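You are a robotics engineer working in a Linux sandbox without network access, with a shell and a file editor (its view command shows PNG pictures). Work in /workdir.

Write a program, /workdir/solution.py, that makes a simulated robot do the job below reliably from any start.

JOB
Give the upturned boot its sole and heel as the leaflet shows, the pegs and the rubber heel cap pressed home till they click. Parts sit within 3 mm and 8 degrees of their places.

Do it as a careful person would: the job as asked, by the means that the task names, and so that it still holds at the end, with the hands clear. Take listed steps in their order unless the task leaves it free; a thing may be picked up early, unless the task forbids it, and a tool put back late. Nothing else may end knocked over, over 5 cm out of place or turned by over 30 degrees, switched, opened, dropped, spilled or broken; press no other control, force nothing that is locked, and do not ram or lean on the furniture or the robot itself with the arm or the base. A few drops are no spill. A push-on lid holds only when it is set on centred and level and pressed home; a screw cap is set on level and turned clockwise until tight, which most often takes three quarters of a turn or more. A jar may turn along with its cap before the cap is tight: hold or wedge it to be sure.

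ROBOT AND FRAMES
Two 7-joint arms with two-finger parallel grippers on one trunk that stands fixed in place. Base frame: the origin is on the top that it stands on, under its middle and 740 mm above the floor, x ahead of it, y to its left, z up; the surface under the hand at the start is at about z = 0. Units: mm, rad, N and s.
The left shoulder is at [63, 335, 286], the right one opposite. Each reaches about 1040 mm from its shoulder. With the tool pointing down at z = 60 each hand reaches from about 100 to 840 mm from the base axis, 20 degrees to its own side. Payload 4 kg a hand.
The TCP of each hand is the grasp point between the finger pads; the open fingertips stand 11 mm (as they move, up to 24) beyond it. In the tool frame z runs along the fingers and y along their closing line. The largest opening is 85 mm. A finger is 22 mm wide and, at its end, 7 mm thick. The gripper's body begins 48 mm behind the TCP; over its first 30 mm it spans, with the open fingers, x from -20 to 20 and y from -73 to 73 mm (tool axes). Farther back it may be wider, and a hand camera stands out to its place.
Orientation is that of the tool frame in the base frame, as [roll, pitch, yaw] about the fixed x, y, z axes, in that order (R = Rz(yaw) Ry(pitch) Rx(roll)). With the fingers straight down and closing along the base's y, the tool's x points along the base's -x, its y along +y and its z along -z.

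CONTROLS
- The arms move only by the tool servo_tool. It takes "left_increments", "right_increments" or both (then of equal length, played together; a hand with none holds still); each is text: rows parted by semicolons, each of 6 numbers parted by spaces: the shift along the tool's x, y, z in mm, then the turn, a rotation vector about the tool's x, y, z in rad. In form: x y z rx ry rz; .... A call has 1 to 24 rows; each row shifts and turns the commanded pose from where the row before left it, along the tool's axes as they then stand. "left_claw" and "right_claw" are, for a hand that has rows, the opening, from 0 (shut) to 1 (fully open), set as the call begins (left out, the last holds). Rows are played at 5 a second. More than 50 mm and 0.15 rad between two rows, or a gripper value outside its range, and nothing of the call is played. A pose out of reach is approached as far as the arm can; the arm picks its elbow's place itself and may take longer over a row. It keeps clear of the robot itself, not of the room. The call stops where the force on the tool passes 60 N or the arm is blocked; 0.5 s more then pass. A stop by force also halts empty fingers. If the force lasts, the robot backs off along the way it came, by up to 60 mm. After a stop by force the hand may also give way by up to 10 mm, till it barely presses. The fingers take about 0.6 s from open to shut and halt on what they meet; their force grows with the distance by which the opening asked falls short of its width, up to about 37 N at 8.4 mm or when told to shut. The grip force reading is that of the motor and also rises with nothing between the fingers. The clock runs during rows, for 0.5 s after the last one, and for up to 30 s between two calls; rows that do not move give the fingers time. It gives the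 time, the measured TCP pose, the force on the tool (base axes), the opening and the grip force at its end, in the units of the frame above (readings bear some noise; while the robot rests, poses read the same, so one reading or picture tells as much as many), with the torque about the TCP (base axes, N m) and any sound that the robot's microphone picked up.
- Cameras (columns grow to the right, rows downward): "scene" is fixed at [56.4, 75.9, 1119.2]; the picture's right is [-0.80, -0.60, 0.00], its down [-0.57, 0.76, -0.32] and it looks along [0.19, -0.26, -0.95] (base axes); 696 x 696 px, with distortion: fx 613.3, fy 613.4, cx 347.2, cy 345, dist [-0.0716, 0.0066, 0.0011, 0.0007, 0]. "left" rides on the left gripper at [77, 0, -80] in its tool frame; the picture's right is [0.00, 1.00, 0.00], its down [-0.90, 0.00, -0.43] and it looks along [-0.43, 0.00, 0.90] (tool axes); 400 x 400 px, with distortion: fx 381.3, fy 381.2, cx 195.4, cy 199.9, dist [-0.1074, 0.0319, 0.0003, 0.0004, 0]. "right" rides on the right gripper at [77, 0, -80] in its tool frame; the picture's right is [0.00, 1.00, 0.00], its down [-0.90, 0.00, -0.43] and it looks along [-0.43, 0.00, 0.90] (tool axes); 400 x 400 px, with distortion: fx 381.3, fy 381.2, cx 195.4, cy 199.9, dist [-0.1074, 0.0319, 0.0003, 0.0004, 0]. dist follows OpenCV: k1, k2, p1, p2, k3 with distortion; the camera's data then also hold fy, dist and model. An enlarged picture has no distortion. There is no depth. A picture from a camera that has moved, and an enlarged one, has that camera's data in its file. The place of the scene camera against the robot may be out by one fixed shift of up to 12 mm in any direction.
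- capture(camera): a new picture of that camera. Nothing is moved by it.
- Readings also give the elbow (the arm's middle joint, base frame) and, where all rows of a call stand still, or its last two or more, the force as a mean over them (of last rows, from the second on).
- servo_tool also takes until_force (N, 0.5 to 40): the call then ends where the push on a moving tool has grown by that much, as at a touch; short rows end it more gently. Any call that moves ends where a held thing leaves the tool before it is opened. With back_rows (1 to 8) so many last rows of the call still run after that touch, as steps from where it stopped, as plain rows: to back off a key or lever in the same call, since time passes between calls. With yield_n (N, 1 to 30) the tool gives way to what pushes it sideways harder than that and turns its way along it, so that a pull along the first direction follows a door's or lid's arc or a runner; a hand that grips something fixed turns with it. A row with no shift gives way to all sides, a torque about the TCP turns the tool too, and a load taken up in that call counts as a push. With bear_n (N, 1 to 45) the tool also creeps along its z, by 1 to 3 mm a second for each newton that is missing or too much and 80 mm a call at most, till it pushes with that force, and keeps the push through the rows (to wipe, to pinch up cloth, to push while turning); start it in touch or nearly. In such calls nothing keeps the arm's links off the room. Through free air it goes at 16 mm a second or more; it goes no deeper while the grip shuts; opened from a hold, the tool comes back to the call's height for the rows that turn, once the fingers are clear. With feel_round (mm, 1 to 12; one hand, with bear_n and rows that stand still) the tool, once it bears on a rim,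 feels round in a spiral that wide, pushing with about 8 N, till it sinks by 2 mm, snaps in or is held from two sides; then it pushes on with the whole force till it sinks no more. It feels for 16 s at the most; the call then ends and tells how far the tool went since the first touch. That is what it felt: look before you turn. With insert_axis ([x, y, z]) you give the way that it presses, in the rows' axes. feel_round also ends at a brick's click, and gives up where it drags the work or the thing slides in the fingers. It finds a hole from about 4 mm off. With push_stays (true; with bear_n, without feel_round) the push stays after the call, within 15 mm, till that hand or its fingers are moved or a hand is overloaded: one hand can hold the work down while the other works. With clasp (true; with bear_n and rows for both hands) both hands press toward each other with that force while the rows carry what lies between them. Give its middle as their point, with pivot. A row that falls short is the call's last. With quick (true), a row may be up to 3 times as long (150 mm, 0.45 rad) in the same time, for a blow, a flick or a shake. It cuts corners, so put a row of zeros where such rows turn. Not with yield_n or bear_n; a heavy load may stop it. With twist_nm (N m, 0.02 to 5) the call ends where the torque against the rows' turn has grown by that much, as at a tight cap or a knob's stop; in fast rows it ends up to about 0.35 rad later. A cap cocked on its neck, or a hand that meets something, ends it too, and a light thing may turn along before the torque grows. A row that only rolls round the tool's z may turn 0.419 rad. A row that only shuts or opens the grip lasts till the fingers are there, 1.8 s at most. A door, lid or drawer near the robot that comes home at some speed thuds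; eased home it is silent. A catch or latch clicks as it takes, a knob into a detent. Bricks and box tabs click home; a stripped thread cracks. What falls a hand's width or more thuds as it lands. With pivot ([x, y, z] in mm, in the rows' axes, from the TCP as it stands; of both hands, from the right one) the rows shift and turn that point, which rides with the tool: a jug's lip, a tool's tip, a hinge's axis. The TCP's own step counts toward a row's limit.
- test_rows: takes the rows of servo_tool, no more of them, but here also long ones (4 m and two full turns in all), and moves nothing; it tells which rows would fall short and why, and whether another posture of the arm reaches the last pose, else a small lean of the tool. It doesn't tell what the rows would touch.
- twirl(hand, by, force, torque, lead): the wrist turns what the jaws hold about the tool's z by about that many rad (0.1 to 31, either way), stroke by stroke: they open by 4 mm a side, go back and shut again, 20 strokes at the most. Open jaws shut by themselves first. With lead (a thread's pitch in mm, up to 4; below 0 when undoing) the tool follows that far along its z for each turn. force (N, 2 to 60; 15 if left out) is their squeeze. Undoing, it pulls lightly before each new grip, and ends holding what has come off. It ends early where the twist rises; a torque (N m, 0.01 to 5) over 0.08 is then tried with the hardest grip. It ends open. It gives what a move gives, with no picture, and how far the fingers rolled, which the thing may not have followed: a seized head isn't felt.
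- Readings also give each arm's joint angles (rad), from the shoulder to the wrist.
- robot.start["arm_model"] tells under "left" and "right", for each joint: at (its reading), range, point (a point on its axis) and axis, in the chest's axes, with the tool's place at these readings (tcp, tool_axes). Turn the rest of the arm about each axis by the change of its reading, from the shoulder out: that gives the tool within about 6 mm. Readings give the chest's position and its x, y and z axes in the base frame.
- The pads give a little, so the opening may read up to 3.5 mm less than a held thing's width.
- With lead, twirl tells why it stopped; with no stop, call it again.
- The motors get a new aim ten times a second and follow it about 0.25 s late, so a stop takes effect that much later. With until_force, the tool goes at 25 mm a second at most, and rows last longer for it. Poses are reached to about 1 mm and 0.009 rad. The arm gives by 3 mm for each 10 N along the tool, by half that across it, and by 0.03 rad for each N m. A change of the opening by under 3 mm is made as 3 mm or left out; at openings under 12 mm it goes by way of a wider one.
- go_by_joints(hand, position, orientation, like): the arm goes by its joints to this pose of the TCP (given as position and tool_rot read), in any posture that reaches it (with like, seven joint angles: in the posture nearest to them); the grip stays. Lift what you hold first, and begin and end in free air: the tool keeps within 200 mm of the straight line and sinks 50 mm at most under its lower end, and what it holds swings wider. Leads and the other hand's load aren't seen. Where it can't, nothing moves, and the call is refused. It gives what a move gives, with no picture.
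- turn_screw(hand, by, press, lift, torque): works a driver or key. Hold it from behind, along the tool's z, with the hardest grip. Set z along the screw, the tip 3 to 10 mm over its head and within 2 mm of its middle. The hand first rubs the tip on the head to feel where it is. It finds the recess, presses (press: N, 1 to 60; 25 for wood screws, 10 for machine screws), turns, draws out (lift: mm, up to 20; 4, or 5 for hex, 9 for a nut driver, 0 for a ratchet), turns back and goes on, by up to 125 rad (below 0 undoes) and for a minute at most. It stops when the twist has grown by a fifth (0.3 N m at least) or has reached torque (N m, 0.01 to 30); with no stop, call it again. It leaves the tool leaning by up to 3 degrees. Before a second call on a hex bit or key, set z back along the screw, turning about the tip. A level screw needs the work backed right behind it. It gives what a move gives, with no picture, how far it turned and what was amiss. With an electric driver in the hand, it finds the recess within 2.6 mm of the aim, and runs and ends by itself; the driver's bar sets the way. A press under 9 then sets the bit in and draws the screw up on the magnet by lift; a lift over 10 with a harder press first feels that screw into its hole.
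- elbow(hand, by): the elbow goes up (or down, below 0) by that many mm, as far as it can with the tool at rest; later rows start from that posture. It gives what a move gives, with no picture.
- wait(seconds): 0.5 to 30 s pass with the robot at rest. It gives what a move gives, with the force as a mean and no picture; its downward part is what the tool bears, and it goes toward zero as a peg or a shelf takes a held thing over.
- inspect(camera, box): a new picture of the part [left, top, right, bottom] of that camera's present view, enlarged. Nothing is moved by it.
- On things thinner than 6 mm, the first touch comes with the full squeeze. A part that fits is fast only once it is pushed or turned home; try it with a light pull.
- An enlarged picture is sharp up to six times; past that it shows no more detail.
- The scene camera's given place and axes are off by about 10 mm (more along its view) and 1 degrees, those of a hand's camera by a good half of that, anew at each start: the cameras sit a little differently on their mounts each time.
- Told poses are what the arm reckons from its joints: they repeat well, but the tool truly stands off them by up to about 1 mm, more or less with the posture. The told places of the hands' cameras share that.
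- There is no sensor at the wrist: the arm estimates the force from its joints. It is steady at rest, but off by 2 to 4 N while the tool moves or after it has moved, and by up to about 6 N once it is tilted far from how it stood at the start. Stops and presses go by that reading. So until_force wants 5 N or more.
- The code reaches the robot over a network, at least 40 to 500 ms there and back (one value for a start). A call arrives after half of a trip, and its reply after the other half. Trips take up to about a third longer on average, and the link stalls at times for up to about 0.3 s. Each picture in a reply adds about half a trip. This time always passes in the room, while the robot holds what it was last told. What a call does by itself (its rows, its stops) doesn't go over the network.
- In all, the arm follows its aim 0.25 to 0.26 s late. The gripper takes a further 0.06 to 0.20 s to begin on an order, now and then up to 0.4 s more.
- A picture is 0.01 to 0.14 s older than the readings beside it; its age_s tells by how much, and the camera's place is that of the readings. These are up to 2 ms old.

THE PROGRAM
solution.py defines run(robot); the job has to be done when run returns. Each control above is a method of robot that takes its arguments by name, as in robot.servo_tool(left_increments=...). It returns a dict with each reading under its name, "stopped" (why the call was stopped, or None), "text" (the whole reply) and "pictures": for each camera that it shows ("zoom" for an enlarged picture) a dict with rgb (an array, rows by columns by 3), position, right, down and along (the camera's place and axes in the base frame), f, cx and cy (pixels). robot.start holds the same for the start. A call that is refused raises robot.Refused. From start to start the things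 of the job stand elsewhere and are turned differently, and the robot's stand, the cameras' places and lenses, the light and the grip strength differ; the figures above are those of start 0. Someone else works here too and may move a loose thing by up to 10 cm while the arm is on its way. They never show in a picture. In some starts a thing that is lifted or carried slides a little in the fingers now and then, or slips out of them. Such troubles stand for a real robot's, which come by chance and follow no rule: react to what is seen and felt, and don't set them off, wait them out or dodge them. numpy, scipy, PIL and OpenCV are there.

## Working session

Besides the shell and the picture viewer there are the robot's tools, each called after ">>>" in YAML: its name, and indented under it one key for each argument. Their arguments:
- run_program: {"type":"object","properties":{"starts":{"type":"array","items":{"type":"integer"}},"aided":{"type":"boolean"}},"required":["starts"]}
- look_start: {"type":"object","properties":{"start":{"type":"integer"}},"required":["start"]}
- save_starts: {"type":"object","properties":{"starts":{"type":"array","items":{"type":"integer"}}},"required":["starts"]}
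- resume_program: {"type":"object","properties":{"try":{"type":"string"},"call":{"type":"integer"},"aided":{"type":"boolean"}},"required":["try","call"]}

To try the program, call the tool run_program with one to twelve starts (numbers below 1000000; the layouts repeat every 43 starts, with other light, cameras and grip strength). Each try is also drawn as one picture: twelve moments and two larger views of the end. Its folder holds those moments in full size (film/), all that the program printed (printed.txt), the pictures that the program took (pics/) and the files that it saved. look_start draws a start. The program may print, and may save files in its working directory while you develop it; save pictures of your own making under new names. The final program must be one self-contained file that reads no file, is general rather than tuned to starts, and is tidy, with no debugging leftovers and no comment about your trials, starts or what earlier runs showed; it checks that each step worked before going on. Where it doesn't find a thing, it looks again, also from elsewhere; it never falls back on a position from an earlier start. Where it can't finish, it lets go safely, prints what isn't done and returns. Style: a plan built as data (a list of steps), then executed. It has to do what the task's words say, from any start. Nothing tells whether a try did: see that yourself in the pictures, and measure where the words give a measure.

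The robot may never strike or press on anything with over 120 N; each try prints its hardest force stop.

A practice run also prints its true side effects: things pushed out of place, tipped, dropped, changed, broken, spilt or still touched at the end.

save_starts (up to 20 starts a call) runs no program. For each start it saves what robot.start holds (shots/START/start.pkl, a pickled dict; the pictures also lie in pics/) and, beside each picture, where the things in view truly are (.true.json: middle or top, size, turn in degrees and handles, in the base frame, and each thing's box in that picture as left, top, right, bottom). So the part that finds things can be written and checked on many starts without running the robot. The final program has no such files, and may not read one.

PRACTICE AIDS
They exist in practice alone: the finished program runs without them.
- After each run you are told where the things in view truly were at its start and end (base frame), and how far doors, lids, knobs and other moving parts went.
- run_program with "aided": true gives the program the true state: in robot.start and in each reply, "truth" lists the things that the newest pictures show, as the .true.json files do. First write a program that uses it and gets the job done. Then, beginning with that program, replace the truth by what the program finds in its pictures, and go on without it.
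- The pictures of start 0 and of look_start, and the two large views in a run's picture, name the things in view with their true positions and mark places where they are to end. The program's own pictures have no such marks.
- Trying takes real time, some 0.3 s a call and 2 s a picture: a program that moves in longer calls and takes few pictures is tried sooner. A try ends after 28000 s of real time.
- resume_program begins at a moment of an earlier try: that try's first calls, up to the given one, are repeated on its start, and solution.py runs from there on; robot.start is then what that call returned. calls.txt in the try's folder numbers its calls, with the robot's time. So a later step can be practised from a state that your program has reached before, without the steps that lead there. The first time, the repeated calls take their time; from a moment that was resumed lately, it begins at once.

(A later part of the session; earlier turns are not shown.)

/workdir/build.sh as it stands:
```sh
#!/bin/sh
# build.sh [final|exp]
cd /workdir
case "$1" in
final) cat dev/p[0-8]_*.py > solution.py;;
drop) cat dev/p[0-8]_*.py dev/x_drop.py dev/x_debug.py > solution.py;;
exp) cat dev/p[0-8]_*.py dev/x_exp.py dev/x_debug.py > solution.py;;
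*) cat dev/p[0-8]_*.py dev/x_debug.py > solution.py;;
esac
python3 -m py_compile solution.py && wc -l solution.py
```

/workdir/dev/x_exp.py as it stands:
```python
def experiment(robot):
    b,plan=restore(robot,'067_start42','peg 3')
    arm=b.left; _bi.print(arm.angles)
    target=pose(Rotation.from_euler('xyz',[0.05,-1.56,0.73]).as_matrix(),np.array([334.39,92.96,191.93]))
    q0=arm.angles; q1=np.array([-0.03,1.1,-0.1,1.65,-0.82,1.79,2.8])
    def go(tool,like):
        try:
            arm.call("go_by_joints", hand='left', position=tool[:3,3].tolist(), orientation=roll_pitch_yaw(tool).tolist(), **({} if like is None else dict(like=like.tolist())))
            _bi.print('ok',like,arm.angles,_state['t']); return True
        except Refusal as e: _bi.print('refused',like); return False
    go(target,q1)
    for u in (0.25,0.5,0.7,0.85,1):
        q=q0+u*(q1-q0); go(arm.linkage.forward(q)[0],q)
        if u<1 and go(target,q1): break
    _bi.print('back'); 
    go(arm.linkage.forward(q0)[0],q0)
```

```bash
cd /workdir; cat dev/p7_*.py
```

```text
# ------------------------------------------------------------------------------------------------------------- grips

# tool: the tool's pose in the part's frame; squeeze: how far the fingers are sent under the part's width.
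Grip = namedtuple("Grip", "tool width pitch cost squeeze", defaults=(20.0,))
PITCHES = (0, 10, -10, 20, -20, 32, -32, 45, 60)
HOVER = 45.0            # how far the hand stands back from a part while it measures it
PLAY = 9.0              # how much wider than a part the fingers open
PAD_HALF_WIDTH = 11.0
BOARD = 10.5            # height of the boards on the table
SOLE_BALANCE = 82.0     # where a sole balances
FARTHEST_HOLD = 126.0   # from the rear hole, for putting a sole on the pegs
REGRIP = 7.0            # the cost of having to set a part down and take it again
GIVE = 0.8              # how far the arm's aim has to go for each newton of push
SWERVE = 0.33           # how far an arm that pushes down swerves away from its shoulder, for each mm that it gives


def grips_at(site, yaws, width, cost=0.0, pitches=PITCHES):
    """Grips whose fingertips reach down to a site of a part, and no further."""
    grips = []
    for yaw, pitch in product(yaws, pitches):
        shift = PAD_HALF_WIDTH * np.clip(pitch / 25, -1, 1)
        rise = (PAD_HALF_WIDTH - abs(shift)) * abs(np.sin(pitch * DEGREE))
        tool = site @ move(z=rise) @ downward(yaw * DEGREE, pitch * DEGREE) @ move(shift, 0, -fingertip(width))
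        grips.append(Grip(tool, width, pitch, cost))
    return grips


def grips_across(shape, x, height, cost=0.0, yaws=(0, 180)):
    """Grips from side to side of a plate, with the fingertips at a height over its underside."""
    rim = shape.points[shape.walls > 0]
    sides = rim[np.abs(rim[:, 0] - x) < 0.7 * PAD_HALF_WIDTH, 1]
    low, middle, high = shape.arched * arch(x + np.array([-1, 0, 1]) * PAD_HALF_WIDTH)
    site = move(x, (sides.max() + sides.min()) / 2, middle + height, pitch=np.arctan2(low - high, 2 * PAD_HALF_WIDTH))
    return grips_at(site, yaws, np.ptp(sides), cost)


def grips_along(shape, height, cost=0.0):
    """Grips from end to end of a plate."""
    return grips_at(move(shape.middle[0], 0, height), (90, -90), shape.size, cost)


def peg_grips(_, frame):
    """A lying peg is best taken by one end. One that has rolled against something is fetched out as it can be had."""
    def lying(x, y, yaws, width, cost, pitches):
        return grips_at(inverse(LYING) @ move(x, y, -1.5), yaws, width, cost, pitches)

    if frame[2, 2] > 0.7:
        return grips_at(move(z=PEG_LENGTH - 20.5), range(0, 360, 15), 2 * PEG_RADIUS, pitches=PITCHES[:7])
    grips = [grip for x in (-12, 12, 0) for grip in lying(x, 0, (0, 180), 2 * PEG_RADIUS, 0, PITCHES[:8])]
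    grips += [grip for y in (-9.5, 9.5) for grip in lying(0, y, (90, -90), PEG_LENGTH, 0, [0])]
    return grips + lying(0, 0, (90, -90), PEG_LENGTH, 0, PITCHES[1:8])


def shank_grips(shape, _):
    """Where it lies flat, the fingertips ride over its thin plate and hold the rib."""
    return (grips_across(shape, 0, -1) + grips_along(shape, -1, 4)
            + grips_across(shape, -14, -1, 3) + grips_across(shape, 14, -1, 3))


def cork_grips(shape, _):
    return grips_across(shape, 0, 1.2) + grips_along(shape, 1.2)


def sole_grips(shape, _):
    """Best at the heel, with the holes between the fingers; the toe serves only to move the sole elsewhere."""
    sites = ((14, 0), (24, 0.5), (5, 1.5), (42, 3), (60, 4), (82, 4), (112, 4), (135, 6), (148, 9))
    return [grip for x, cost in sites for grip in grips_across(shape, x, -1.5, cost)]


def soft_sole_grips(shape, _):
    """A soft sole is held weakly, so best at its middle; far from there it needs a harder squeeze."""
    offsets = (0, -10, 10, -22, 22, -40, 38, -65, 53, 68)
    return [grip._replace(squeeze=np.clip(abs(x) + 5, 20, 0.7 * grip.width)) for x in offsets
            for grip in grips_across(shape, SOLE_BALANCE + x, -2.5, abs(x) / 9)]


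def forepart_grips(shape, _):
    return grips_across(shape, 112, -2.5)


def heel_grips(shape, _):
    return grips_along(shape, 0.8) + grips_across(shape, 22, 0.8, 4)


def pad_corners(tool, width):
    return apply(tool, list(product((-PAD_HALF_WIDTH, PAD_HALF_WIDTH), (-width / 2, width / 2), [fingertip(width)])))


def release_height(step, tool, width):
    """How far over its seat a part is let go so that the fingertips stay clear; tool is given in the seat's frame."""
    tips = pad_corners(tool, width)
    return max(step.rim + 0.6 - np.min(tips[:, 2] - step.shape.arched * arch(tips[:, 0])), 0)


def taking(bench, step, frame, grip):
    """The tool's pose for a grip on a lying part, lifted where the fingertips would meet the table or the boot."""
    tool = frame @ grip.tool
    if frame[2, 3] > SEAT_HEIGHT - 10 and step.entry > step.rim:
        return raised(tool, release_height(step, inverse(bench.room.boot @ step.seat) @ tool, grip.width))
    return raised(tool, max(-pad_corners(tool, grip.width)[:, 2].min(), 0))


def approach(tool, distance):
    """The pose from which the tool comes down to a low one."""
    return raised(backed(tool, distance), distance * max(0.9 + tool[2, 2], 0))


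def crowding(room, picture, bare, tool, width):
    """A cost for what of a hand would come down low over anything but bare table, which is given as an image."""
    sides = np.outer((1, -1), (width + PLAY) / 2 + np.array([0, 5, 10])).ravel()
    tips = apply(tool, list(product((-10, 0, 10), sides, [fingertip(width)])))
    blocked = (tips[:, 2] < BOARD + 1) * (1 - picture.sample(bare, (tips * [1, 1, 0] + BOARD * UP)[:, None])[0][:, 0])
    body = placed(tool, hand_balls(width + PLAY)[FINGER_BALLS:])
    low = body[body[:, 2] - body[:, 3] < 0.8 * CLUTTER]
    return 6 * (blocked.sum() > 0.9) + 12 * blocked.mean() + 8 * np.any(room.free_space(low) < 20)


def effort(arm, tool, width, lift):
    """A cost for an arm's work at a pose and at the lifted one that it comes from; infinite where it cannot do it.

    It grows with the twist of the joints, and where the arm comes near anything.
    """
    angles = arm.solve(tool) if tool[2, 2] < 0.2 else None
    before = None if angles is None else arm.solve(lift)
    if before is None or np.abs(angles - before).max() > 0.6:
        return np.inf
    for frame, joints in ((lift, before), (tool, angles)):
        gaps = arm.gaps(arm.balls(joints, width, frame, loaded=False), floor=0, alone=True)
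        if gaps[:, PAD_BALLS:].min() < 1.5:
            return np.inf
    return 0.25 * abs(angles[6]) + abs(angles[2]) + abs(angles[4]) + max(25 - gaps[0, FINGER_BALLS:].min(), 0) / 6


def seating(bench, arm, step, held, width):
    """The effort and the pose on the boot, of all that look alike, with which an arm puts a held part most handily."""
    choices = [(np.inf, None)]
    for twin in step.twins:
        seat, grasp = bench.boots[arm.name] @ step.seat @ twin, twin @ inverse(held)
        height, tool = release_height(step, grasp, width), seat @ inverse(held)
        if height <= (0 if step.shape is PEG else step.entry + 2) and pad_corners(grasp, width)[:, 0].mean() < FARTHEST_HOLD:
            choices.append((effort(arm, raised(tool, height), width + PLAY, raised(tool, step.entry + 20)), seat))
    return min(choices, key=first)


def grip_choices(step, found, frame):
    """The grips for a part at a pose, with their costs. One that is upside down is to stick out from a tilted hand."""
    for grip in step.grips(found.shape, frame):
        reach = apply(inverse(grip.tool), found.shape.inner)[:, 2].max() / found.shape.size
        yield grip.cost + (abs(grip.pitch) / 8 if found.side > 0 else (60 - grip.pitch) / 4 + 4 * (1 - reach)), grip


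def best_grip(bench, step, frame, side, choices, limit=np.inf):
    """Of some (cost, arm, grip), the arm and the grip that suit best for taking a part that lies at a pose, or None.

    It costs more where the part would have to be set down again, to be taken another way.
    """
    best = None
    for cost, arm, grip in sorted(choices, key=first):
        if cost < limit:
            tool = taking(bench, step, frame, grip)
            cost += 1.5 * (arm is not bench.active) + effort(arm, tool, grip.width + PLAY, approach(tool, HOVER))
        if cost < limit and side > 0:
            cost += min(seating(bench, arm, step, inverse(tool) @ frame, grip.width)[0] / 2, REGRIP)
        if cost < limit:
            best, limit = (arm, grip), cost
    return best


# ---------------------------------------------------------------------------------------------------------- handling

MOST_MISSES = 2
AROUND = np.array([np.zeros(3)] + [turn(number * np.pi / 3 * UP)[0] for number in (0, 3, 1, 4, 2, 5)])
SPOTS = np.array(list(product(np.arange(-200.0, 640, 30), np.arange(-660.0, 680, 30), [0.0])))


class Fitter:
    """Carries out one step of the plan, and starts over from what it sees wherever something goes amiss."""

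    def __init__(self, bench, step):
        self.bench, self.step = bench, step
        self.arm = self.grip = None
        self.found = None       # the part as it was last seen lying
        self.held = None        # its pose in the hand, while it is held
        self.misses = 0         # how often it has been brought to the boot since it was taken
        self.places = []        # where to look for it first
        self.mistakes = []      # where it was seen, but not at a closer look
        self.tumbled = False    # whether it has ever fallen, and may show either side
        self.used = Counter()   # how often each arm has set out to take it with each grip
        self.tried = []         # where the fingertips have been sent to take it, and what it costs to try that again

    def fit_part(self):
        """Takes the step as far as it goes in one handling of the part. Tells whether it is done."""
        step = self.step
        self.recover()
        if self.held is None:
            if self.arm is not None and step.push and (self.arm.clicked or self.hole_filled() and self.press()):
                return True
            found = locate(self.bench, step.shape, self.places, self.mistakes)
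            self.found = found = with_side(found) if self.tumbled else found
            self.places = [apply(found.pose, found.shape.middle)]
            if found.side > 0 and not step.push and self.in_place(found.pose):
                return True
            self.pick()
        seat = self.bring()
        if seat is None:
            self.set_down()
            return False
        step.lower(self, seat)
        self.places = [apply(seat, step.shape.middle)]
        self.let_go(raised(self.arm.aim, HOVER))
        return (self.arm.clicked or self.press()) if step.push else self.check(seat)

    def recover(self):
        """After a setback: finds out whether the part is still held, and takes the hand up into free air."""
        arm = self.arm
        if arm is None:
            return
        self.bench.unseen = TABLE_GRID
        if self.held is not None:
            arm.call("wait", seconds=1)
            if not self.is_gripped():
                self.held, arm.load, self.tumbled = None, NO_BALLS, True
                below = apply(arm.tool, fingertip(0) * UP) * [1, 1, 0] + 10 * UP
                boot = apply(self.bench.room.boot, (65, 0, 12))
                self.places = [boot, below][::1 if length((below - boot)[:2]) < 70 else -1]
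        balls = arm.balls(arm.angles, arm.width)
        if arm.gaps(balls).min() < min(arm.gaps(balls + [0, 0, 35, 0]).min(), 5):
            arm.line(raised(arm.aim, 35), 6, until_force=15)

    def is_gripped(self):
        return self.arm.grip_force > 2 and 2.5 < self.arm.width < self.grip.width + 4

    def is_squashed(self):
        return self.step.shape is OUTSOLE and self.is_gripped() and self.arm.width < self.grip.width - 12

    def in_place(self, frame):
        """Whether a part with this pose sits where it belongs. A sole may still be turned in its play round the pegs."""
        about, slack = move(*self.step.shape.middle), 4.5 if self.step.shape.arched else 2.3
        for twin in self.step.twins:
            miss = gap(self.bench.boots[self.bench.active.name] @ self.step.seat @ twin @ about, frame @ about)
            if length(miss[:2]) < slack and -4 < miss[2] * twin[2, 2] < 2.2 and length(miss[3:]) < 4 * DEGREE:
                return True
        return False

    def choose_grip(self):
        """The arm and the grip for the part as it lies."""
        found, picture = self.found, self.bench.overviews[-1]
        bare, choices = np.float32(picture.table()), []
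        for cost, grip in grip_choices(self.step, found, found.pose):
            tool = taking(self.bench, self.step, found.pose, grip)
            tips = apply(tool, fingertip(grip.width) * UP)
            cost += sum(more for place, axis, more in self.tried
                        if length(tips - place) < 6 + found.shape.size / 7 and abs(axis @ tool[:3, 1]) > 0.9)
            cost += crowding(self.bench.room, picture, bare, tool, grip.width)
            choices += [(cost + 2 * self.used[arm, grip.tool.tobytes()], arm, grip) for arm in self.bench.arms.values()]
        best = best_grip(self.bench, self.step, found.pose, found.side, choices)
        if best is None:
            self.bench.left.barred, self.bench.right.barred = [], []
            raise Trouble("no hand can take it where it lies")
        return best

    def pick(self):
        """Measures the part from just above, takes it and lifts it."""
        bench, step, (shape, _, frame, spread, pictures) = self.bench, self.step, self.found
        self.arm, self.grip = arm, grip = self.choose_grip()
        arm.clicked = False
        bench.make_way(arm, frame[:3, 3], bench.room.boot[:3, 3])
        tool = taking(bench, step, frame, grip)
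        self.tried.append([apply(tool, fingertip(grip.width) * UP), tool[:3, 1], 1.5])
        self.used[arm, grip.tool.tobytes()] += 1
        arm.travel(approach(tool, HOVER))
        arm.open(grip.width + PLAY)
        pictures = pictures + [arm.look(corners(shape, frame, 8))]
        found = fit(shape, pictures, frame, spread, 4, above_block if shape is PEG and frame[2, 2] > 0.7 else everywhere)
        if found.support < 0.5:
            self.mistakes.append(self.places[0])
            raise Trouble("it does not lie where it was seen")
        tool = taking(bench, step, found.pose, grip)
        arm.glide(approach(tool, 24), until_force=15)
        thin = self.tumbled and step.shape in (PEG, SHANK)      # then the fingertips go down till they touch
        arm.line(raised(tool, -4 * thin), 3 - thin, until_force=8)
        if arm.tool[2, 3] - tool[2, 3] > 3 + thin:
            self.tried[-1][2] = 15
            raise Trouble("the fingers met something on their way down")
        arm.open(max(grip.width - grip.squeeze, 0))
        self.held, self.misses, self.found = inverse(arm.tool) @ found.pose, 0, self.found._replace(pose=found.pose)
        if self.is_squashed() and step.grips is sole_grips:
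< truncated lines 290-302 >
... it would draw the peg out; one that lies
        under the boot is drawn out from there."""
        arm, step, seat = self.arm, self.step, self.bench.boots[self.arm.name] @ self.step.seat
        holes = apply(inverse(seat) @ arm.tool @ self.held, np.c_[HOLES, np.zeros(3)])
        if step.entry > step.rim and length(holes[:, :2] - HOLES).min() < 2.5 and holes[:, 2].min() < step.entry:
            arm.line(raised(seat, min(holes[:, 2].max(), step.entry + 1)) @ inverse(self.held), 1.5, until_force=7)
        balls = placed(arm.aim, np.vstack([arm.load, hand_balls(arm.width)]))
        ways = 30 * AROUND * (balls[:, 2].min() < CLUTTER) + 45 * UP
        gaps = [min(np.min(self.bench.room.distance(balls[:, :3] + way) - balls[:, 3]), 10) for way in ways]
        top = move(*ways[np.argmax(gaps)]) @ arm.aim
        if length((top - arm.aim)[:2, 3]) > 1:
            arm.glide(raised(arm.aim, 10), 5)
            arm.glide(raised(top, -22), 8, until_force=15)
        arm.glide(top, 8)

    def measure(self):
        """Measures how the part sits in the fingers, where it may have slid or yielded. Tells whether it was seen."""
        arm, shape = self.arm, self.found.shape
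        if self.step.shape in (OUTSOLE, CAP) and arm.width < self.grip.width - (2.5 if shape.arched else 1):
            shape = shape.reshaped(*1 + ((arm.width + 0.2) / self.grip.width - 1) * self.held[1, :2] ** 2)
        frame, tips = arm.tool @ self.held, move(z=-fingertip(arm.width)) @ self.held @ move(*shape.middle)
        picture = arm.look(corners(shape, frame, 12))

        def off_the_pads(points):
            x, y, z = np.moveaxis(apply(self.held, points), -1, 0)
            return (np.abs(x) > PAD_HALF_WIDTH + 2) | (np.abs(y) < arm.width / 2 - 4) | (z > fingertip(arm.width) + 2)

        best = None
        for give in (0, 5, 12):
            if shape is PEG:
                sag = give * np.r_[arm.tool[2, :3] * [1, 0, 1], 0, 0, 0]
                spread, keep = doubt(0.3, 0.3, 0.4, 0.01, 0.01, 0.01) + np.outer(sag, sag), off_the_pads
            else:
                spread, keep = doubt(1 + give, 0.5, 0.6 + 0.6 * give, 0.015, 0.03 + 0.03 * give, 0.009), everywhere
            found = fit(shape, [picture], frame, doubt_at(tips, spread), 3 + give, keep)
            best = found if best is None or found.support > max(best.support + 0.1, 0.5) else best
            if best.support > 0.8:
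                break
        if best.support > 0.45:
            self.held = inverse(arm.tool) @ best.pose
        return best.support > 0.45

    def bring(self):
        """Carries the part to over its seat. Gives the seat, or None where the part has to be taken anew."""
        arm, step = self.arm, self.step
        self.misses += 1
        fit_to_go = (self.measure() or step.shape is PEG) and self.found.side > 0 and self.misses <= MOST_MISSES
        seat = seating(self.bench, arm, step, self.held, arm.width)[1] if fit_to_go else None
        if seat is not None:
            arm.travel(raised(seat @ inverse(self.held), step.entry + 20))
            if not (self.measure() or step.shape is PEG and self.is_gripped()):
                raise Trouble("it was not seen in the hand")
        return seat

    def lay(self, seat, height=0.3):
        """Lets the part down as far as the fingers allow, or to a height over its seat."""
        arm, grasp = self.arm, inverse(self.held)
        if (arm.aim @ self.held)[2, 3] - seat[2, 3] > self.step.entry + 10:
            arm.glide(raised(seat @ grasp, self.step.entry + 4), 6, until_force=8)
        arm.line(raised(seat @ grasp, max(release_height(self.step, grasp, self.grip.width), height)), 1.5, until_force=8)

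    def feel_in(self, seat):
        """Tries the pegs in their holes, straight down and then a little to each side. Gives where the part sinks in."""
        arm, step, held = self.arm, self.step, self.held
        for offset in 1.4 * AROUND:
            place = move(*offset) @ seat
            arm.glide(raised(place @ inverse(self.held), step.entry + 3), 5, until_force=10 + 10 * any(offset))
            arm.line(raised(place @ inverse(self.held), step.entry - 7), 1.5, until_force=8)
            if not self.is_gripped() or step.shape.arched and not self.measure():
                raise Trouble("it was not seen in the hand")
            if seat[2, 3] + step.entry - (arm.tool @ self.held)[2, 3] > (1.6 if step.push else 2.4):
                return place
            if length(gap(held, self.held)[3:]) > 12 * DEGREE:
                break
        raise Trouble("the pegs did not find the holes")

    def thread(self, seat):
        """Slides the part down the pegs.

        A squashed sole's holes do not fit them: it is let go just over them, spreads, sinks, and is then squared up.
        """
        if not self.is_squashed():
            return self.lay(self.feel_in(seat))
        self.lay(seat, self.step.entry + 0.8)
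        self.arm.open(FULL_OPENING)
        self.lay(seat)
        self.arm.open(self.grip.width - 2)
        self.step, self.tried = self.step._replace(grips=sole_grips), []

    def push(self, tool, overshoot, give, step, **options):
        """Aims some way under a pose of the tool, and against the swerve of an arm that gives by so much."""
        inward = unit((self.arm.linkage.shoulder - tool[:3, 3])[:2])
        return self.arm.line(move(*SWERVE * give * inward, -overshoot) @ tool, step, **options)

    def ease_off(self, tool):
        self.arm.line(raised(tool, self.arm.tool[2, 3] - tool[2, 3]), 2, rest=2)

    def bear_down(self, tool, force):
        """Aims ever further under a pose of the tool till the part clicks. Gives the heights over it that were felt."""
        arm, heights = self.arm, []
        for overshoot in np.arange(1, GIVE * force, 2.4):
            give = max(heights[-1] + overshoot, 0) if heights else 0
            if arm.clicked or self.push(tool, overshoot, give, 1.2, until_force=20)["stopped"]:
                break
            heights.append(arm.tool[2, 3] - tool[2, 3])
        return heights

    def plant(self, seat):
        """Drives a peg home with a brisk stroke, which a grip bears better than a slow one. It is held till it clicks."""
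        arm, tool = self.arm, self.feel_in(seat) @ inverse(self.held)
        for overshoot in (9, 13):
            if not arm.clicked:
                self.push(tool, overshoot, overshoot, 30, rest=1, quick=True)
        self.ease_off(tool)
        if not arm.clicked:
            self.misses = MOST_MISSES
            arm.glide(raised(tool, 25), 3)
            raise Trouble("it slid in the fingers and did not click")

    def cap(self, seat):
        """Pushes the cap onto the pegs as hard as the grip bears; the fingertips do the rest once it is let go."""
        tool = self.feel_in(seat) @ inverse(self.held)
        heights = self.bear_down(tool, 17)[:4]
        self.ease_off(tool)
        if not self.arm.clicked and heights and heights[-1] > max(heights[0] - 0.7, 2.5):
            raise Trouble("it did not go onto the pegs")

    def hole_filled(self):
        """Whether the part is a peg, and something is seen in its hole."""
        mouth = self.step.seat @ move(z=PEG_DEPTH)
        arm = self.step.shape is PEG and self.bench.view((self.bench.room.boot @ mouth)[:3, 3], 180)
        self.arm = arm or self.arm
        return bool(arm) and not open_hole(arm.look(), self.bench.boots[arm.name] @ mouth)

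    def press(self):
        """Pushes on the part with the shut fingertips, harder and harder till it clicks. Tells whether it is home."""
        arm, step = self.arm, self.step
        top = apply(self.bench.boots[arm.name] @ step.seat, (*step.shape.middle[:2], step.shape.top))
        tools = [move(*top) @ downward(heading(arm.aim) + yaw * DEGREE) @ move(z=-fingertip(0))
                 for yaw in (0, 45, -45, 90, -90, 135, -135, 180)]
        tool = next((tool for tool in tools if effort(arm, tool, 0, raised(tool, HOVER)) < np.inf), tools[0])
        arm.travel(raised(tool, HOVER))
        arm.clicked = False
        arm.glide(raised(tool, step.entry + 6), 8, opening=0, rest=3)
        heights = self.bear_down(tool, step.push)
        arm.line(raised(tool, HOVER), 8)
        return arm.clicked or step.shape is PEG and len(heights) > 4 and np.abs(heights).max() < 1.3

    def check(self, seat):
        """Tells by a picture whether the part sits where it belongs."""
        shape = self.step.shape
        found = fit(shape, [self.arm.look(corners(shape, seat, 8))], seat, doubt(1, 1, 4, 0.03, 0.03, 0.04), 3)
        return found.support > 0.7 and self.in_place(found.pose)

    def square_up(self):
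        """Closes the fingers on the foreparts of both soles, which centres them. Tells whether they lie flush."""
        bench, step = self.bench, self.step
        self.recover()
        arms = sorted(bench.arms.values(), key=lambda arm: arm is not bench.active)
        choices = [(abs(grip.pitch) / 8, grip) for grip in step.grips(step.shape, None)]
        for arm, (_, grip) in product(arms, sorted(choices, key=first)):
            tool = bench.boots[arm.name] @ step.seat @ grip.tool
            if effort(arm, tool, grip.width + PLAY, raised(tool, HOVER)) < np.inf:
                self.arm, self.grip = arm, grip
                bench.make_way(arm, tool[:3, 3])
                arm.travel(raised(tool, HOVER))
                arm.glide(tool, 5, opening=FULL_OPENING, until_force=8)
                arm.open(grip.width - 2)
                flush = arm.width < grip.width + 1.5
                self.let_go(raised(tool, HOVER))
                return flush
        raise Trouble("no hand can reach them")

    def let_go(self, retreat):
        arm = self.arm
        arm.open(max(arm.width, self.grip.width) + PLAY)
        self.held, arm.load = None, NO_BALLS
        arm.glide(retreat)

    def resting_places(self):
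        """The tool's poses for leaving the held part on bare table, the best first: as it was taken or, if it is upside
        down, on its edge and leaning so that it tips over."""
        arm, room, side = self.arm, self.bench.room, self.found.side
        spots = SPOTS[(room.free_space(SPOTS) > 20) & (room.distance(SPOTS + 30 * UP) > 40)]
        pitches = [(self.grip.pitch, 20 * (side < 0))]
        for pitch in range(-90, 0, 10) if side < 0 else ():
            lean = -(downward(0, pitch * DEGREE) @ self.held)[2, 2]
            pitches += [(pitch, 14 - 12 * lean)] * int(lean > 0.25)
        choices = []
        for (pitch, cost), yaw in product(pitches, np.arange(-6, 6) * np.pi / 6):
            tool = downward(heading(arm.aim) + yaw, pitch * DEGREE)
            balls = placed(tool, np.vstack([hand_balls(self.grip.width + PLAY)[PAD_BALLS:], arm.load]))
            bottoms, part = balls[:, 2] - balls[:, 3], slice(-len(arm.load), None)
            height = max(-bottoms[part].min() - 2, 2.5 - bottoms[:part.start].min(), -pad_corners(tool, arm.width)[:, 2].min())
            normal = (tool @ self.held)[:3, 2] * np.sign((tool @ self.held)[2, 2])
            fallen = balls[part, :3] - np.outer(bottoms[part] - bottoms[part].min(), normal / (1 + normal[2]))
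            low, need = np.vstack([balls[bottoms + height < CLUTTER, :3], fallen]), 30 + 20 * (side < 0)
            space = np.minimum(room.free_space(spots[:, None] + low).min(1), need) / need
            costs = (cost + max(bottoms[part].min() + height, 0) / 6 + 0.3 * abs(yaw) - 25 * space
                     + length(spots - arm.tool[:3, 3]) / 150)
            choices += [(cost, spot_ + height * UP, tool) for cost, spot_ in zip(costs[space > 0], spots[space > 0])]
        return (move(*place) @ tool for _, place, tool in sorted(choices, key=first))

    def set_down(self):
        """Leaves the part where it can be taken well: on bare table or, if it is a peg from the block, in its slot."""
        arm, bench, (shape, _, taken, _, _) = self.arm, self.bench, self.found
        slot = taken @ inverse(self.held)
        slots = [raised(slot, max(PEG_BLOCK.top + 1 - pad_corners(slot, arm.width)[:, 2].min(), 0))]
        for tool in chain(slots * int(shape is PEG and taken[2, 2] > 0.7), self.resting_places()):
            frame = tool @ self.held
            if effort(arm, tool, self.grip.width + PLAY, raised(tool, 60)) == np.inf:
                continue
            tips_over = shape is not PEG and frame[2, 2] < 0
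            choices = [(cost, taker, grip) for cost, grip in grip_choices(self.step, self.found, frame)
                       for taker in bench.arms.values()]
            if not tips_over and best_grip(bench, self.step, frame, self.found.side, choices, limit=REGRIP) is None:
                continue
            bench.make_way(arm, tool[:3, 3])
            if arm.route(raised(tool, 60)):
                arm.travel(raised(tool, 60))
                arm.line(tool, 4, until_force=7)
                self.places, self.tried = [apply(frame, shape.middle) * [1, 1, 0] + 10 * UP], []
                return self.let_go(approach(arm.aim, 1.5 * HOVER))
        raise Trouble("there is no place to set it down")


# -------------------------------------------------------------------------------------------------------------- plan

# seat: the part's pose on the boot; twins: the turns that leave it looking the same; grips: gives the ways to take it;
# entry: how far over the seat it first meets the boot; rim: the height of what lies under the fingers; lower: how it is
# let down; push: the most force with which it is then pressed, to make it click; work: one attempt at the step.
Step = namedtuple("Step", "name shape seat twins grips entry rim lower push work", defaults=(0, Fitter.fit_part))
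HALF_TURNS = [move(), move(yaw=np.pi)]
PEG_TURNS = [move(yaw=yaw * np.pi / 12) @ end for yaw in range(24) for end in (move(), move(z=PEG_LENGTH, roll=np.pi))]


def peg_step(number):
    return Step(f"peg {number + 1}", PEG, move(*HOLES[number], -PEG_DEPTH), PEG_TURNS, peg_grips, PEG_DEPTH,
                PEG_DEPTH + 2, Fitter.plant, 22)


def layer_step(name, shape, height):
    grips = sole_grips if shape.arched else heel_grips
    return Step(name, shape, move(z=height), [move()], grips, PEG_TOP - height, 0, Fitter.thread)


PLAN = [
    peg_step(0),
    peg_step(1),
    peg_step(2),
    Step("steel shank", SHANK, move(66.5, 0, arch(66.5), pitch=-RAMP) @ move(z=-6), HALF_TURNS, shank_grips, 8, 6, Fitter.lay),
    Step("cork filler", CORK, move(118, 3.5, arch(118) - 4), HALF_TURNS, cork_grips, 4, 4, Fitter.lay),
    layer_step("leather midsole", MIDSOLE, 0),
    layer_step("rubber outsole", OUTSOLE, 4),
    layer_step("brown heel lift", BROWN_LIFT, 8.5),
    layer_step("cream heel lift", CREAM_LIFT, 12.9),
    layer_step("red heel lift", RED_LIFT, 17.3),
    layer_step("alignment of the soles", MIDSOLE, 0)._replace(grips=forepart_grips, work=Fitter.square_up),
    layer_step("rubber heel cap", CAP, 21.7)._replace(lower=Fitter.cap, push=36),
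]
```

```bash
cd /workdir; ./build.sh; cat dev/p4_*.py
```

```text
1930 solution.py


# -------------------------------------------------------------------------------------------------------------- room

CLUTTER = 42.0          # nothing loose on the table stands higher
LEAFLET_WIDTH, LEAFLET_DEPTH, LEAFLET_HEIGHT = 420.0, 193.0, 265.0
PAPER = Colour(0.23, 0.08, 0.7, 0.09, 0.3)


class Room:
    """The obstacles: the robot's own stand, the boot, the leaflet, and walls wherever no table top has been seen."""

    def __init__(self, shoulders):
        self.shoulders = shoulders
        self.boot = self.leaflet = self.walls = None
        self.pegs = []
        self.table = np.array([shoulder[:2] + offset for shoulder in shoulders for offset in ([90, 90], [0, 110])] * 9)
        self.paper_edge = np.empty((0, 2))
        self.space = None

    def note(self, picture):
        """Takes in where a picture shows bare table, and where white paper borders on it."""
        table = np.uint8(picture.table())
        if table.mean() > 0.04:
            sparse = np.zeros(table.shape, bool)
            sparse[::5, ::5] = True
            bare = cv2.erode(table, np.ones((5, 5))) > 0
            border = (cv2.dilate(np.uint8(bare), np.ones((15, 15))) > 0) & (picture.likeness(PAPER) > 0.5)
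            self.table = np.vstack([self.table, picture.ground(bare & sparse)[:, :2]])
            self.paper_edge = np.vstack([self.paper_edge, picture.ground(border)[:, :2]])
        cells = np.uint8(np.histogram2d(*self.table.T, [np.arange(-900, 901, 10)] * 2)[0] > 0)
        self.space = 10 * cv2.distanceTransform(cv2.morphologyEx(cells, cv2.MORPH_CLOSE, np.ones((3, 3))), cv2.DIST_L2, 3)
        if self.boot is not None:
            ahead = heading(self.boot) + np.pi / 2
            angles = ahead + np.arange(-20, 115, 5) * DEGREE
            normals = np.c_[np.cos(angles), np.sin(angles)]
            self.leaflet = self.find_leaflet(ahead) or self.leaflet
            offsets = np.sort(self.table @ normals.T, axis=0)[-8]
            if self.leaflet is not None:
                frame, right, left = self.leaflet
                back = apply(frame, (LEAFLET_DEPTH - 20, (right + left) / 2, 0))
                offsets = np.maximum(offsets, normals @ back[:2])
            self.walls = normals, offsets

    def find_leaflet(self, ahead):
        """The frame of the leaflet's lower edge, which is the first long white edge behind the boot, and its ends."""
        lines = []
        for yaw in ahead + np.arange(-25, 26) * DEGREE:
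            frame = move(*self.boot[:2, 3], yaw=yaw)
            depth, side = ((self.paper_edge - frame[:2, 3]) @ frame[:2, :2]).T
            cells = np.histogram2d(depth, side, [np.arange(100, 480, 4), np.arange(-700, 500, 10)])[0] > 0
            runs = (cells[1:] | cells[:-1]).sum(1)
            lines += [(104 + 4 * index, run, frame) for index, run in enumerate(runs) if run >= 13]
        if not lines:
            return None
        nearest = min(line[0] for line in lines)
        depth, _, frame = max((line for line in lines if line[0] < nearest + 110), key=lambda line: line[1])
        frame = frame @ move(x=depth)
        depth, side = ((self.paper_edge - frame[:2, 3]) @ frame[:2, :2]).T
        first, middle, last = np.percentile(side[np.abs(depth) < 5], [3, 50, 97])
        depth, side = ((self.table - frame[:2, 3]) @ frame[:2, :2]).T
        beside = side[(depth > 25) & (depth < 70)]
        right = max(beside[beside < middle].max(initial=-np.inf), min(last - LEAFLET_WIDTH, first) - 10)
        left = min(beside[beside > middle].min(initial=np.inf), max(first + LEAFLET_WIDTH, last) + 10)
        return frame, right, left

    def free_space(self, points):
        """How far the bare table reaches round the places under some points."""
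        cells = np.clip((points[..., :2] + 900) // 10, 0, len(self.space) - 1).astype(int)
        return self.space[cells[..., 0], cells[..., 1]]

    def bears(self, points, overhang):
        """Whether a loose thing can lie where these points are: on the table, a board or, with some overhang, the boot."""
        middle, lowest = points.mean(0), points[:, 2].min()
        if lowest < CLUTTER:
            table = cv2.convexHull(np.float32(self.table))
            return self.body_distance(middle[None])[0] > -10 and cv2.pointPolygonTest(table, tuple(middle[:2]), True) > -25
        over_boot = cv2.pointPolygonTest(np.float32(BOOT.outline), tuple(apply(inverse(self.boot), middle)[:2]), True)
        return over_boot > -overhang and lowest < SEAT_HEIGHT + PEG_TOP + 12

    def boot_distance(self, points):
        if self.boot is None:
            return points[:, 2] - 200
        local = apply(inverse(self.boot), points)
        distances = [box_distance(local, (-25, -55, -150), (144, 55, -131)),
                     box_distance(local, (-17, -32, -150), (80, 32, -1)),
                     box_distance(local, (60, -34, -45), (174, 35, 4))]
        distances += [rod_distance(local, (*hole, 0), (*hole, PEG_TOP - 2)) - PEG_RADIUS for hole in self.pegs]
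        return np.min(distances, axis=0)

    def leaflet_distance(self, points):
        if self.leaflet is None:
            return points[:, 2] - LEAFLET_HEIGHT - 10
        frame, right, left = self.leaflet
        x, y, z = apply(inverse(frame), points).T
        face = (z * LEAFLET_DEPTH - x * LEAFLET_HEIGHT) / np.hypot(LEAFLET_DEPTH, LEAFLET_HEIGHT)
        return np.max([face, z - LEAFLET_HEIGHT, right - y, y - left], axis=0) - 10

    def body_distance(self, points):
        """How far points are from the boot and from the robot's own stand."""
        distances = [rod_distance(points, (0, 0, 0), (0, 0, 70)) - 55,
                     box_distance(points, (-120, -42, 80), (62, 42, 135)),
                     rod_distance(points, (0, 0, 100), (-60, 0, 1100)) - 40]
        distances += [rod_distance(points, shoulder * [1, 1, 0], shoulder) - 76 for shoulder in self.shoulders]
        return np.min(distances + [self.boot_distance(points)] * (self.boot is not None), axis=0)

    def distance(self, points):
        """How far points are from the nearest obstacle."""
        distances = [self.body_distance(points), self.boot_distance(points), self.leaflet_distance(points)]
        if self.walls is not None:
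            normals, offsets = self.walls
            distances.append((offsets - points[:, :2] @ normals.T).min(1))
        return np.min(distances, axis=0)


# -------------------------------------------------------------------------------------------------------------- arms

FULL_OPENING = 85.0
CRUISE = 270.0          # height of the TCP on longer ways
Stop = namedtuple("Stop", "tool angles")


class Trouble(Exception):
    """Something did not go as meant; the step in hand has to start over."""


class Refusal(Trouble):
    """The robot did not move."""


class Linkage:
    """The joints of one arm."""

    def __init__(self, model, chest):
        self.zero, (self.low, self.high) = np.array(model["at"]), np.array(model["range"]).T
        self.points, self.axes = np.array(model["point"]) + chest, unit(model["axis"])
        self.tool = pose(Rotation.from_matrix(np.transpose(model["tool_axes"])).as_matrix(), model["tcp"] + chest)
        self.shoulder = np.r_[self.points[0, :2], self.points[1, 2]]

    def forward(self, angles):
        """The tool's pose, and a point on and the axis of each joint."""
        rotation, shift = np.eye(3), np.zeros(3)
        points, axes = np.empty((7, 3)), np.empty((7, 3))
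        for i in range(7):
            points[i], axes[i] = rotation @ self.points[i] + shift, rotation @ self.axes[i]
            rotation = turn(axes[i] * (angles[i] - self.zero[i])) @ rotation
            shift = points[i] - rotation @ self.points[i]
        return pose(rotation, shift) @ self.tool, points, axes

    def solve(self, target):
        """Joint angles that reach a pose with the elbow up and some room left in every joint, or None."""
        wrist = target[:3, 3] - 360 * target[:3, 2] - self.shoulder
        angles = np.array([np.sign(self.axes[0, 2]) * np.arctan2(wrist[1], wrist[0]), 0.6, 0, 1.7, 0, 0.84, 0])
        tool, _, axes = self.forward(angles)
        angles[6] = np.arctan2(np.cross(tool[:3, 0], target[:3, 0]) @ axes[6], tool[:3, 0] @ target[:3, 0])
        spare = np.array([0.1, 0.1, 0.1, 0.06, 0.1, 0.08, 0.2])
        low, high, pull = self.low + spare, self.high - spare, np.array([0, 0, 1e-3, 0, 3e-4, 0, 0])
        low[3] = 0.25
        for _ in range(40):
            angles = np.clip(angles, low, high)
            tool, points, axes = self.forward(angles)
            error = np.r_[(target[:3, 3] - tool[:3, 3]) / 300, cv2.Rodrigues(target[:3, :3] @ tool[:3, :3].T)[0][:, 0]]
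            slopes = np.c_[np.cross(axes, tool[:3, 3] - points) / 300, axes].T
            stiffness, drive = slopes.T @ slopes + np.diag(pull + 2e-4), slopes.T @ error - pull * angles
            step = np.linalg.solve(stiffness, drive)
            free = ~((angles <= low) & (step < 0) | (angles >= high) & (step > 0))
            step[:] = 0
            step[free] = np.linalg.solve(stiffness[np.ix_(free, free)], drive[free])
            if np.abs(step).max() < 1e-3:
                break
            angles = angles + step * min(1, 0.4 / np.abs(step).max())
        return np.clip(angles, low, high) if length(error) < 0.006 else None


def hand_balls(width):
    """Balls (x, y, z, radius) that fill a hand at an opening: the ends of its pads, its fingers, then its body."""
    half, tip = width / 2, fingertip(width)
    balls = [(x, side * (half + 4), tip - 4, 4) for x in (-7, 0, 7) for side in (1, -1)]
    for side in (1, -1):
        balls += [(x, side * (half + 7), tip - back, 7) for x in (-5, 5) for back in (13, 24)]
        balls += [(0, side * (half + 13), tip - 40, 17), (0, side * (32 + half / 2), -62, 21)]
    balls += [(0, 0, -72, 26), (0, 0, -112, 42), (0, 0, -160, 44), (0, 0, -210, 45), (0, 0, -260, 48)]
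    balls += [(83, 0, -95, 24), (52, 0, -110, 20), (58, 25, -153, 27), (58, -25, -153, 27), (-42, 0, -97, 27)]
    return np.array(balls, float)


PAD_BALLS, FINGER_BALLS = 6, 18
NO_BALLS = np.empty((0, 4))


def placed(frame, balls):
    return np.c_[apply(frame, balls[:, :3]), balls[:, 3]]


class Arm:
    """One arm with its hand and camera."""

    def __init__(self, robot, name):
        self.robot, self.name, self.lens = robot, name, Lens()
        self.linkage = Linkage(robot.start["arm_model"][name], np.array(robot.start["chest position"]))
        self.room = self.other = None
        self.read(robot.start)
        self.aim = self.tool
        self.clicked = False            # whether something was heard to snap in, and not to pop out again
        self.load = NO_BALLS            # balls that fill what the hand carries
        self.barred = []                # joint angles that the arm has failed to reach
        self.first_view = Picture(robot.start["pictures"][name], self.lens, self.tool, self.width)
        self.told_mount = inverse(self.tool) @ self.first_view.told

    def read(self, reply):
        def reading(key):
            return np.array(reply[f"{self.name}_{key}"])

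        self.tool = pose(Rotation.from_euler("xyz", reading("tool_rot")).as_matrix(), reading("position"))
        self.angles, self.width, self.grip_force = reading("joint angles"), float(reading("width")), reading("grip_force")

    @property
    def mount(self):
        return self.told_mount @ self.lens.error

    def balls(self, angles, width, tool=None, loaded=True):
        """Balls that fill the hand, its load and the arm."""
        reckoned, joints, _ = self.linkage.forward(angles)
        links = np.vstack([np.linspace(joints[1], joints[3], 8)[3:], np.linspace(joints[3], joints[5], 7)[1:],
                           [(2 * joints[5] + joints[6]) / 3]])
        hand = placed(reckoned if tool is None else tool, np.vstack([hand_balls(width), self.load[:len(self.load) * loaded]]))
        return np.vstack([hand, np.c_[links, np.full(len(links), 56)]])

    def gaps(self, balls, floor=CLUTTER, alone=False):
        """The gaps between each ball and the room, a level floor and, unless alone, the other arm."""
        gaps = [self.room.distance(balls[:, :3]), balls[:, 2] - floor]
        if not alone:
            other = self.other.balls(self.other.angles, self.other.width)
            gaps.append((length(balls[:, None, :3] - other[:, :3]) - other[:, 3] - 20).min(1))
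        return gaps - balls[:, 3]

    def solve(self, target):
        angles = self.linkage.solve(target)
        return None if angles is None or any(np.abs(angles - other).max() < 0.15 for other in self.barred) else angles

    def posture(self, target, margin=12):
        """Joint angles for a pose in free air, or None."""
        angles = self.solve(target)
        width = self.width if len(self.load) else FULL_OPENING
        return angles if angles is not None and self.gaps(self.balls(angles, width)).min() > margin else None

    def way_clear(self, start, end, least):
        """Whether the arm keeps some gaps while its joints go straight from one posture to another."""
        postures = np.linspace(start, end, int(np.abs(end - start)[:6].sum() / 0.06 + abs(end - start)[6] / 0.2) + 3)
        way = np.array([self.linkage.forward(angles)[0][:3, 3] for angles in postures])
        if rod_distance(way, way[0], way[-1] + 1e-3).max() > 180 or way[:, 2].min() < min(way[[0, -1], 2]) - 40:
            return False
        return abs(end[0] - start[0]) < 1.7 and all(np.all(self.gaps(self.balls(angles, self.width)) > least)
                                                    for offset in (2, 0, 1, 3) for angles in postures[offset::4])

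    def route(self, target):
        """Stops by which the arm gets to a target without touching anything, or None.

        Ways grow from both ends, first straight up and then at random, until two of them can be joined.
        """
        ends = Stop(self.aim, self.angles), Stop(target, self.solve(target))
        if ends[1].angles is None:
            return None
        least = np.minimum(np.minimum(*[self.gaps(self.balls(end.angles, self.width)) for end in ends]) - 3, 10)
        if self.way_clear(self.angles, ends[1].angles, least):
            return ends[1:]
        trees, chance = [[[end]] for end in ends], np.random.default_rng(0)
        for trial in range(160):
            own, others = trees[trial % 2], trees[1 - trial % 2]
            way = own[chance.integers(len(own)) * (trial > 5)]
            if trial < 6:
                tool = raised(way[-1].tool, max(CRUISE + 80 * (trial // 2 - 1) - way[-1].tool[2, 3], 30))
            else:
                tool = way[-1].tool @ nudge(gap(way[-1].tool, others[0][0].tool) * chance.uniform(-0.1, 0.4))
                tool = move(*chance.normal(20 * UP, 60)) @ tool @ move(yaw=chance.normal(0, 0.5))
            stop = Stop(tool, self.solve(tool))
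            if stop.angles is not None and self.way_clear(way[-1].angles, stop.angles, least):
                own.append(way + [stop])
                for other in sorted(others, key=lambda other: (len(other) > 1) * length(other[-1].angles - stop.angles))[:3]:
                    if self.way_clear(stop.angles, other[-1].angles, least):
                        return (own[-1] + other[::-1])[::1 - 2 * (trial % 2)][1:]
        return None

    def call(self, control, **arguments):
        try:
            reply = getattr(self.robot, control)(**arguments)
        except self.robot.Refused as refusal:
            raise Refusal(f"the {self.name} arm refused a move: {refusal}") from None
        self.read(reply)
        heard = str(reply.get("heard"))
        self.clicked = "snap" in heard or self.clicked and "pop" not in heard
        return reply

    def swing(self, stop):
        """Goes to a stop by the joints. Tells whether the robot agreed to."""
        try:
            reply = self.call("go_by_joints", hand=self.name, position=stop.tool[:3, 3].tolist(),
                              orientation=roll_pitch_yaw(stop.tool).tolist(), like=stop.angles.tolist())
        except Refusal:
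            return False
        self.aim = self.tool if reply["stopped"] else stop.tool
        if reply["stopped"]:
            raise Trouble(f"the {self.name} arm was stopped on its way: {reply['stopped']}")
        return True

    def travel(self, target):
        """Goes to a pose round the obstacles. A swing that is refused is made in short ones, or else in straight moves."""
        route = self.route(target)
        if route is None:
            raise Trouble(f"the {self.name} arm has no free way")
        for stop in route:
            if not self.swing(stop):
                self.barred.append(stop.angles)
                postures = np.linspace(self.angles, stop.angles, int(np.abs(stop.angles - self.angles).max() / 0.4) + 2)
                for hop in [Stop(self.linkage.forward(angles)[0], angles) for angles in postures[1:-1]] + [stop]:
                    if not self.swing(hop):
                        self.glide(hop.tool)
                    if np.abs(self.angles - hop.angles).max() > 0.4:
                        raise Trouble(f"the {self.name} arm took another posture than was planned")
                self.barred.pop()

    def line(self, target, step=15.0, rest=0, opening=None, **options):
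        """Moves the tool straight to a pose, then rests for some rows. Gives the reply."""
        start, way = self.aim, gap(self.aim, target)
        count = int(np.ceil(max(min(length(way[:3]) / step, 24 - rest), length(way[3:]) / 0.1) - 1e-6))
        poses = [start @ nudge(way * i / count) for i in range(count)] + [target] * (1 + max(rest, count == 0))
        rows = [" ".join(f"{value:.5f}" for value in gap(*pair)) for pair in zip(poses, poses[1:])]
        options[f"{self.name}_increments"] = ";".join(rows)
        if opening is not None:
            options[f"{self.name}_claw"] = min(opening / FULL_OPENING, 1.0)
        reply = self.call("servo_tool", **options)
        self.aim = self.tool if reply["stopped"] else target
        if "now lies on" in str(reply["stopped"]) and count:
            self.aim = start @ nudge(way * (gap(start, self.tool)[:3] @ way[:3]) / (way[:3] @ way[:3]))
        return reply

    def glide(self, target, step=15.0, **options):
        """A straight move that must meet nothing. Where it ends off its target, the rest is made up once."""
        for tolerance in (2, 5):
            reply = self.line(target, step, **options)
            if reply["stopped"]:
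                raise Trouble(f"the {self.name} hand was stopped on its way: {reply['stopped']}")
            if length(gap(self.tool, target)[:3]) < tolerance:
                return
            self.aim = self.tool
        self.barred.append(self.angles)
        raise Trouble(f"the {self.name} hand did not get where it was sent")

    def open(self, width):
        return self.line(self.aim, opening=width, rest=4)

    def look(self, points=None):
        """A picture by the hand's camera: the whole view, or enlarged round some points."""
        balls = self.other.balls(self.other.angles, self.other.width)
        if points is not None:
            edge, local = len(self.first_view.rgb), apply(inverse(self.tool @ self.mount), points)
            pixels = np.clip(local[:, :2] / np.maximum(local[:, 2:], 1) * self.first_view.focal + self.first_view.centre, 0, edge)
            side = int(max(np.ptp(pixels, axis=0).max() + 16, edge / 6))
            if side < 0.85 * edge:
                corner = np.clip((pixels.min(0) + pixels.max(0) - side) / 2, 0, edge - side).astype(int)
                reply = self.robot.inspect(camera=self.name, box=np.r_[corner, corner + side].tolist())
                return Picture(reply["pictures"]["zoom"], self.lens, self.tool, self.width, balls)
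        reply = self.robot.capture(camera=self.name)
        return Picture(reply["pictures"][self.name], self.lens, self.tool, self.width, balls)

    def viewpoint(self, point, distance, yaw, pitch):
        """The tool's pose from which the camera looks at a point."""
        rotation = downward(yaw, pitch)[:3, :3]
        return pose(rotation, point - rotation @ apply(self.mount, distance * UP))

    def sees(self, tool, point):
        eye = (tool @ self.mount)[:3, 3]
        return self.room.distance(np.linspace(point, eye, 20)[3:]).min() > -5

    def view(self, point, distance, pitches=(20, 0, 40, -20, 55)):
        """Takes the camera to the handiest place from which it has a point in view. Tells whether there is one."""
        choices = []
        for (rank, pitch), yaw in product(enumerate(pitches), heading(self.aim) + np.arange(12) * np.pi / 6):
            tool = self.viewpoint(point, distance, yaw, pitch * DEGREE)
            angles = self.posture(tool) if self.sees(tool, point) else None
            if angles is not None:
                choices.append((np.abs(angles - self.angles).max() + 0.3 * abs(angles[6]) + 1.5 * rank, tool))
        for _, tool in sorted(choices, key=first)[:6]:
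            if self.route(tool):
                self.travel(tool)
                if self.width < FULL_OPENING - 5:
                    self.open(FULL_OPENING)
                return True
        return False
```

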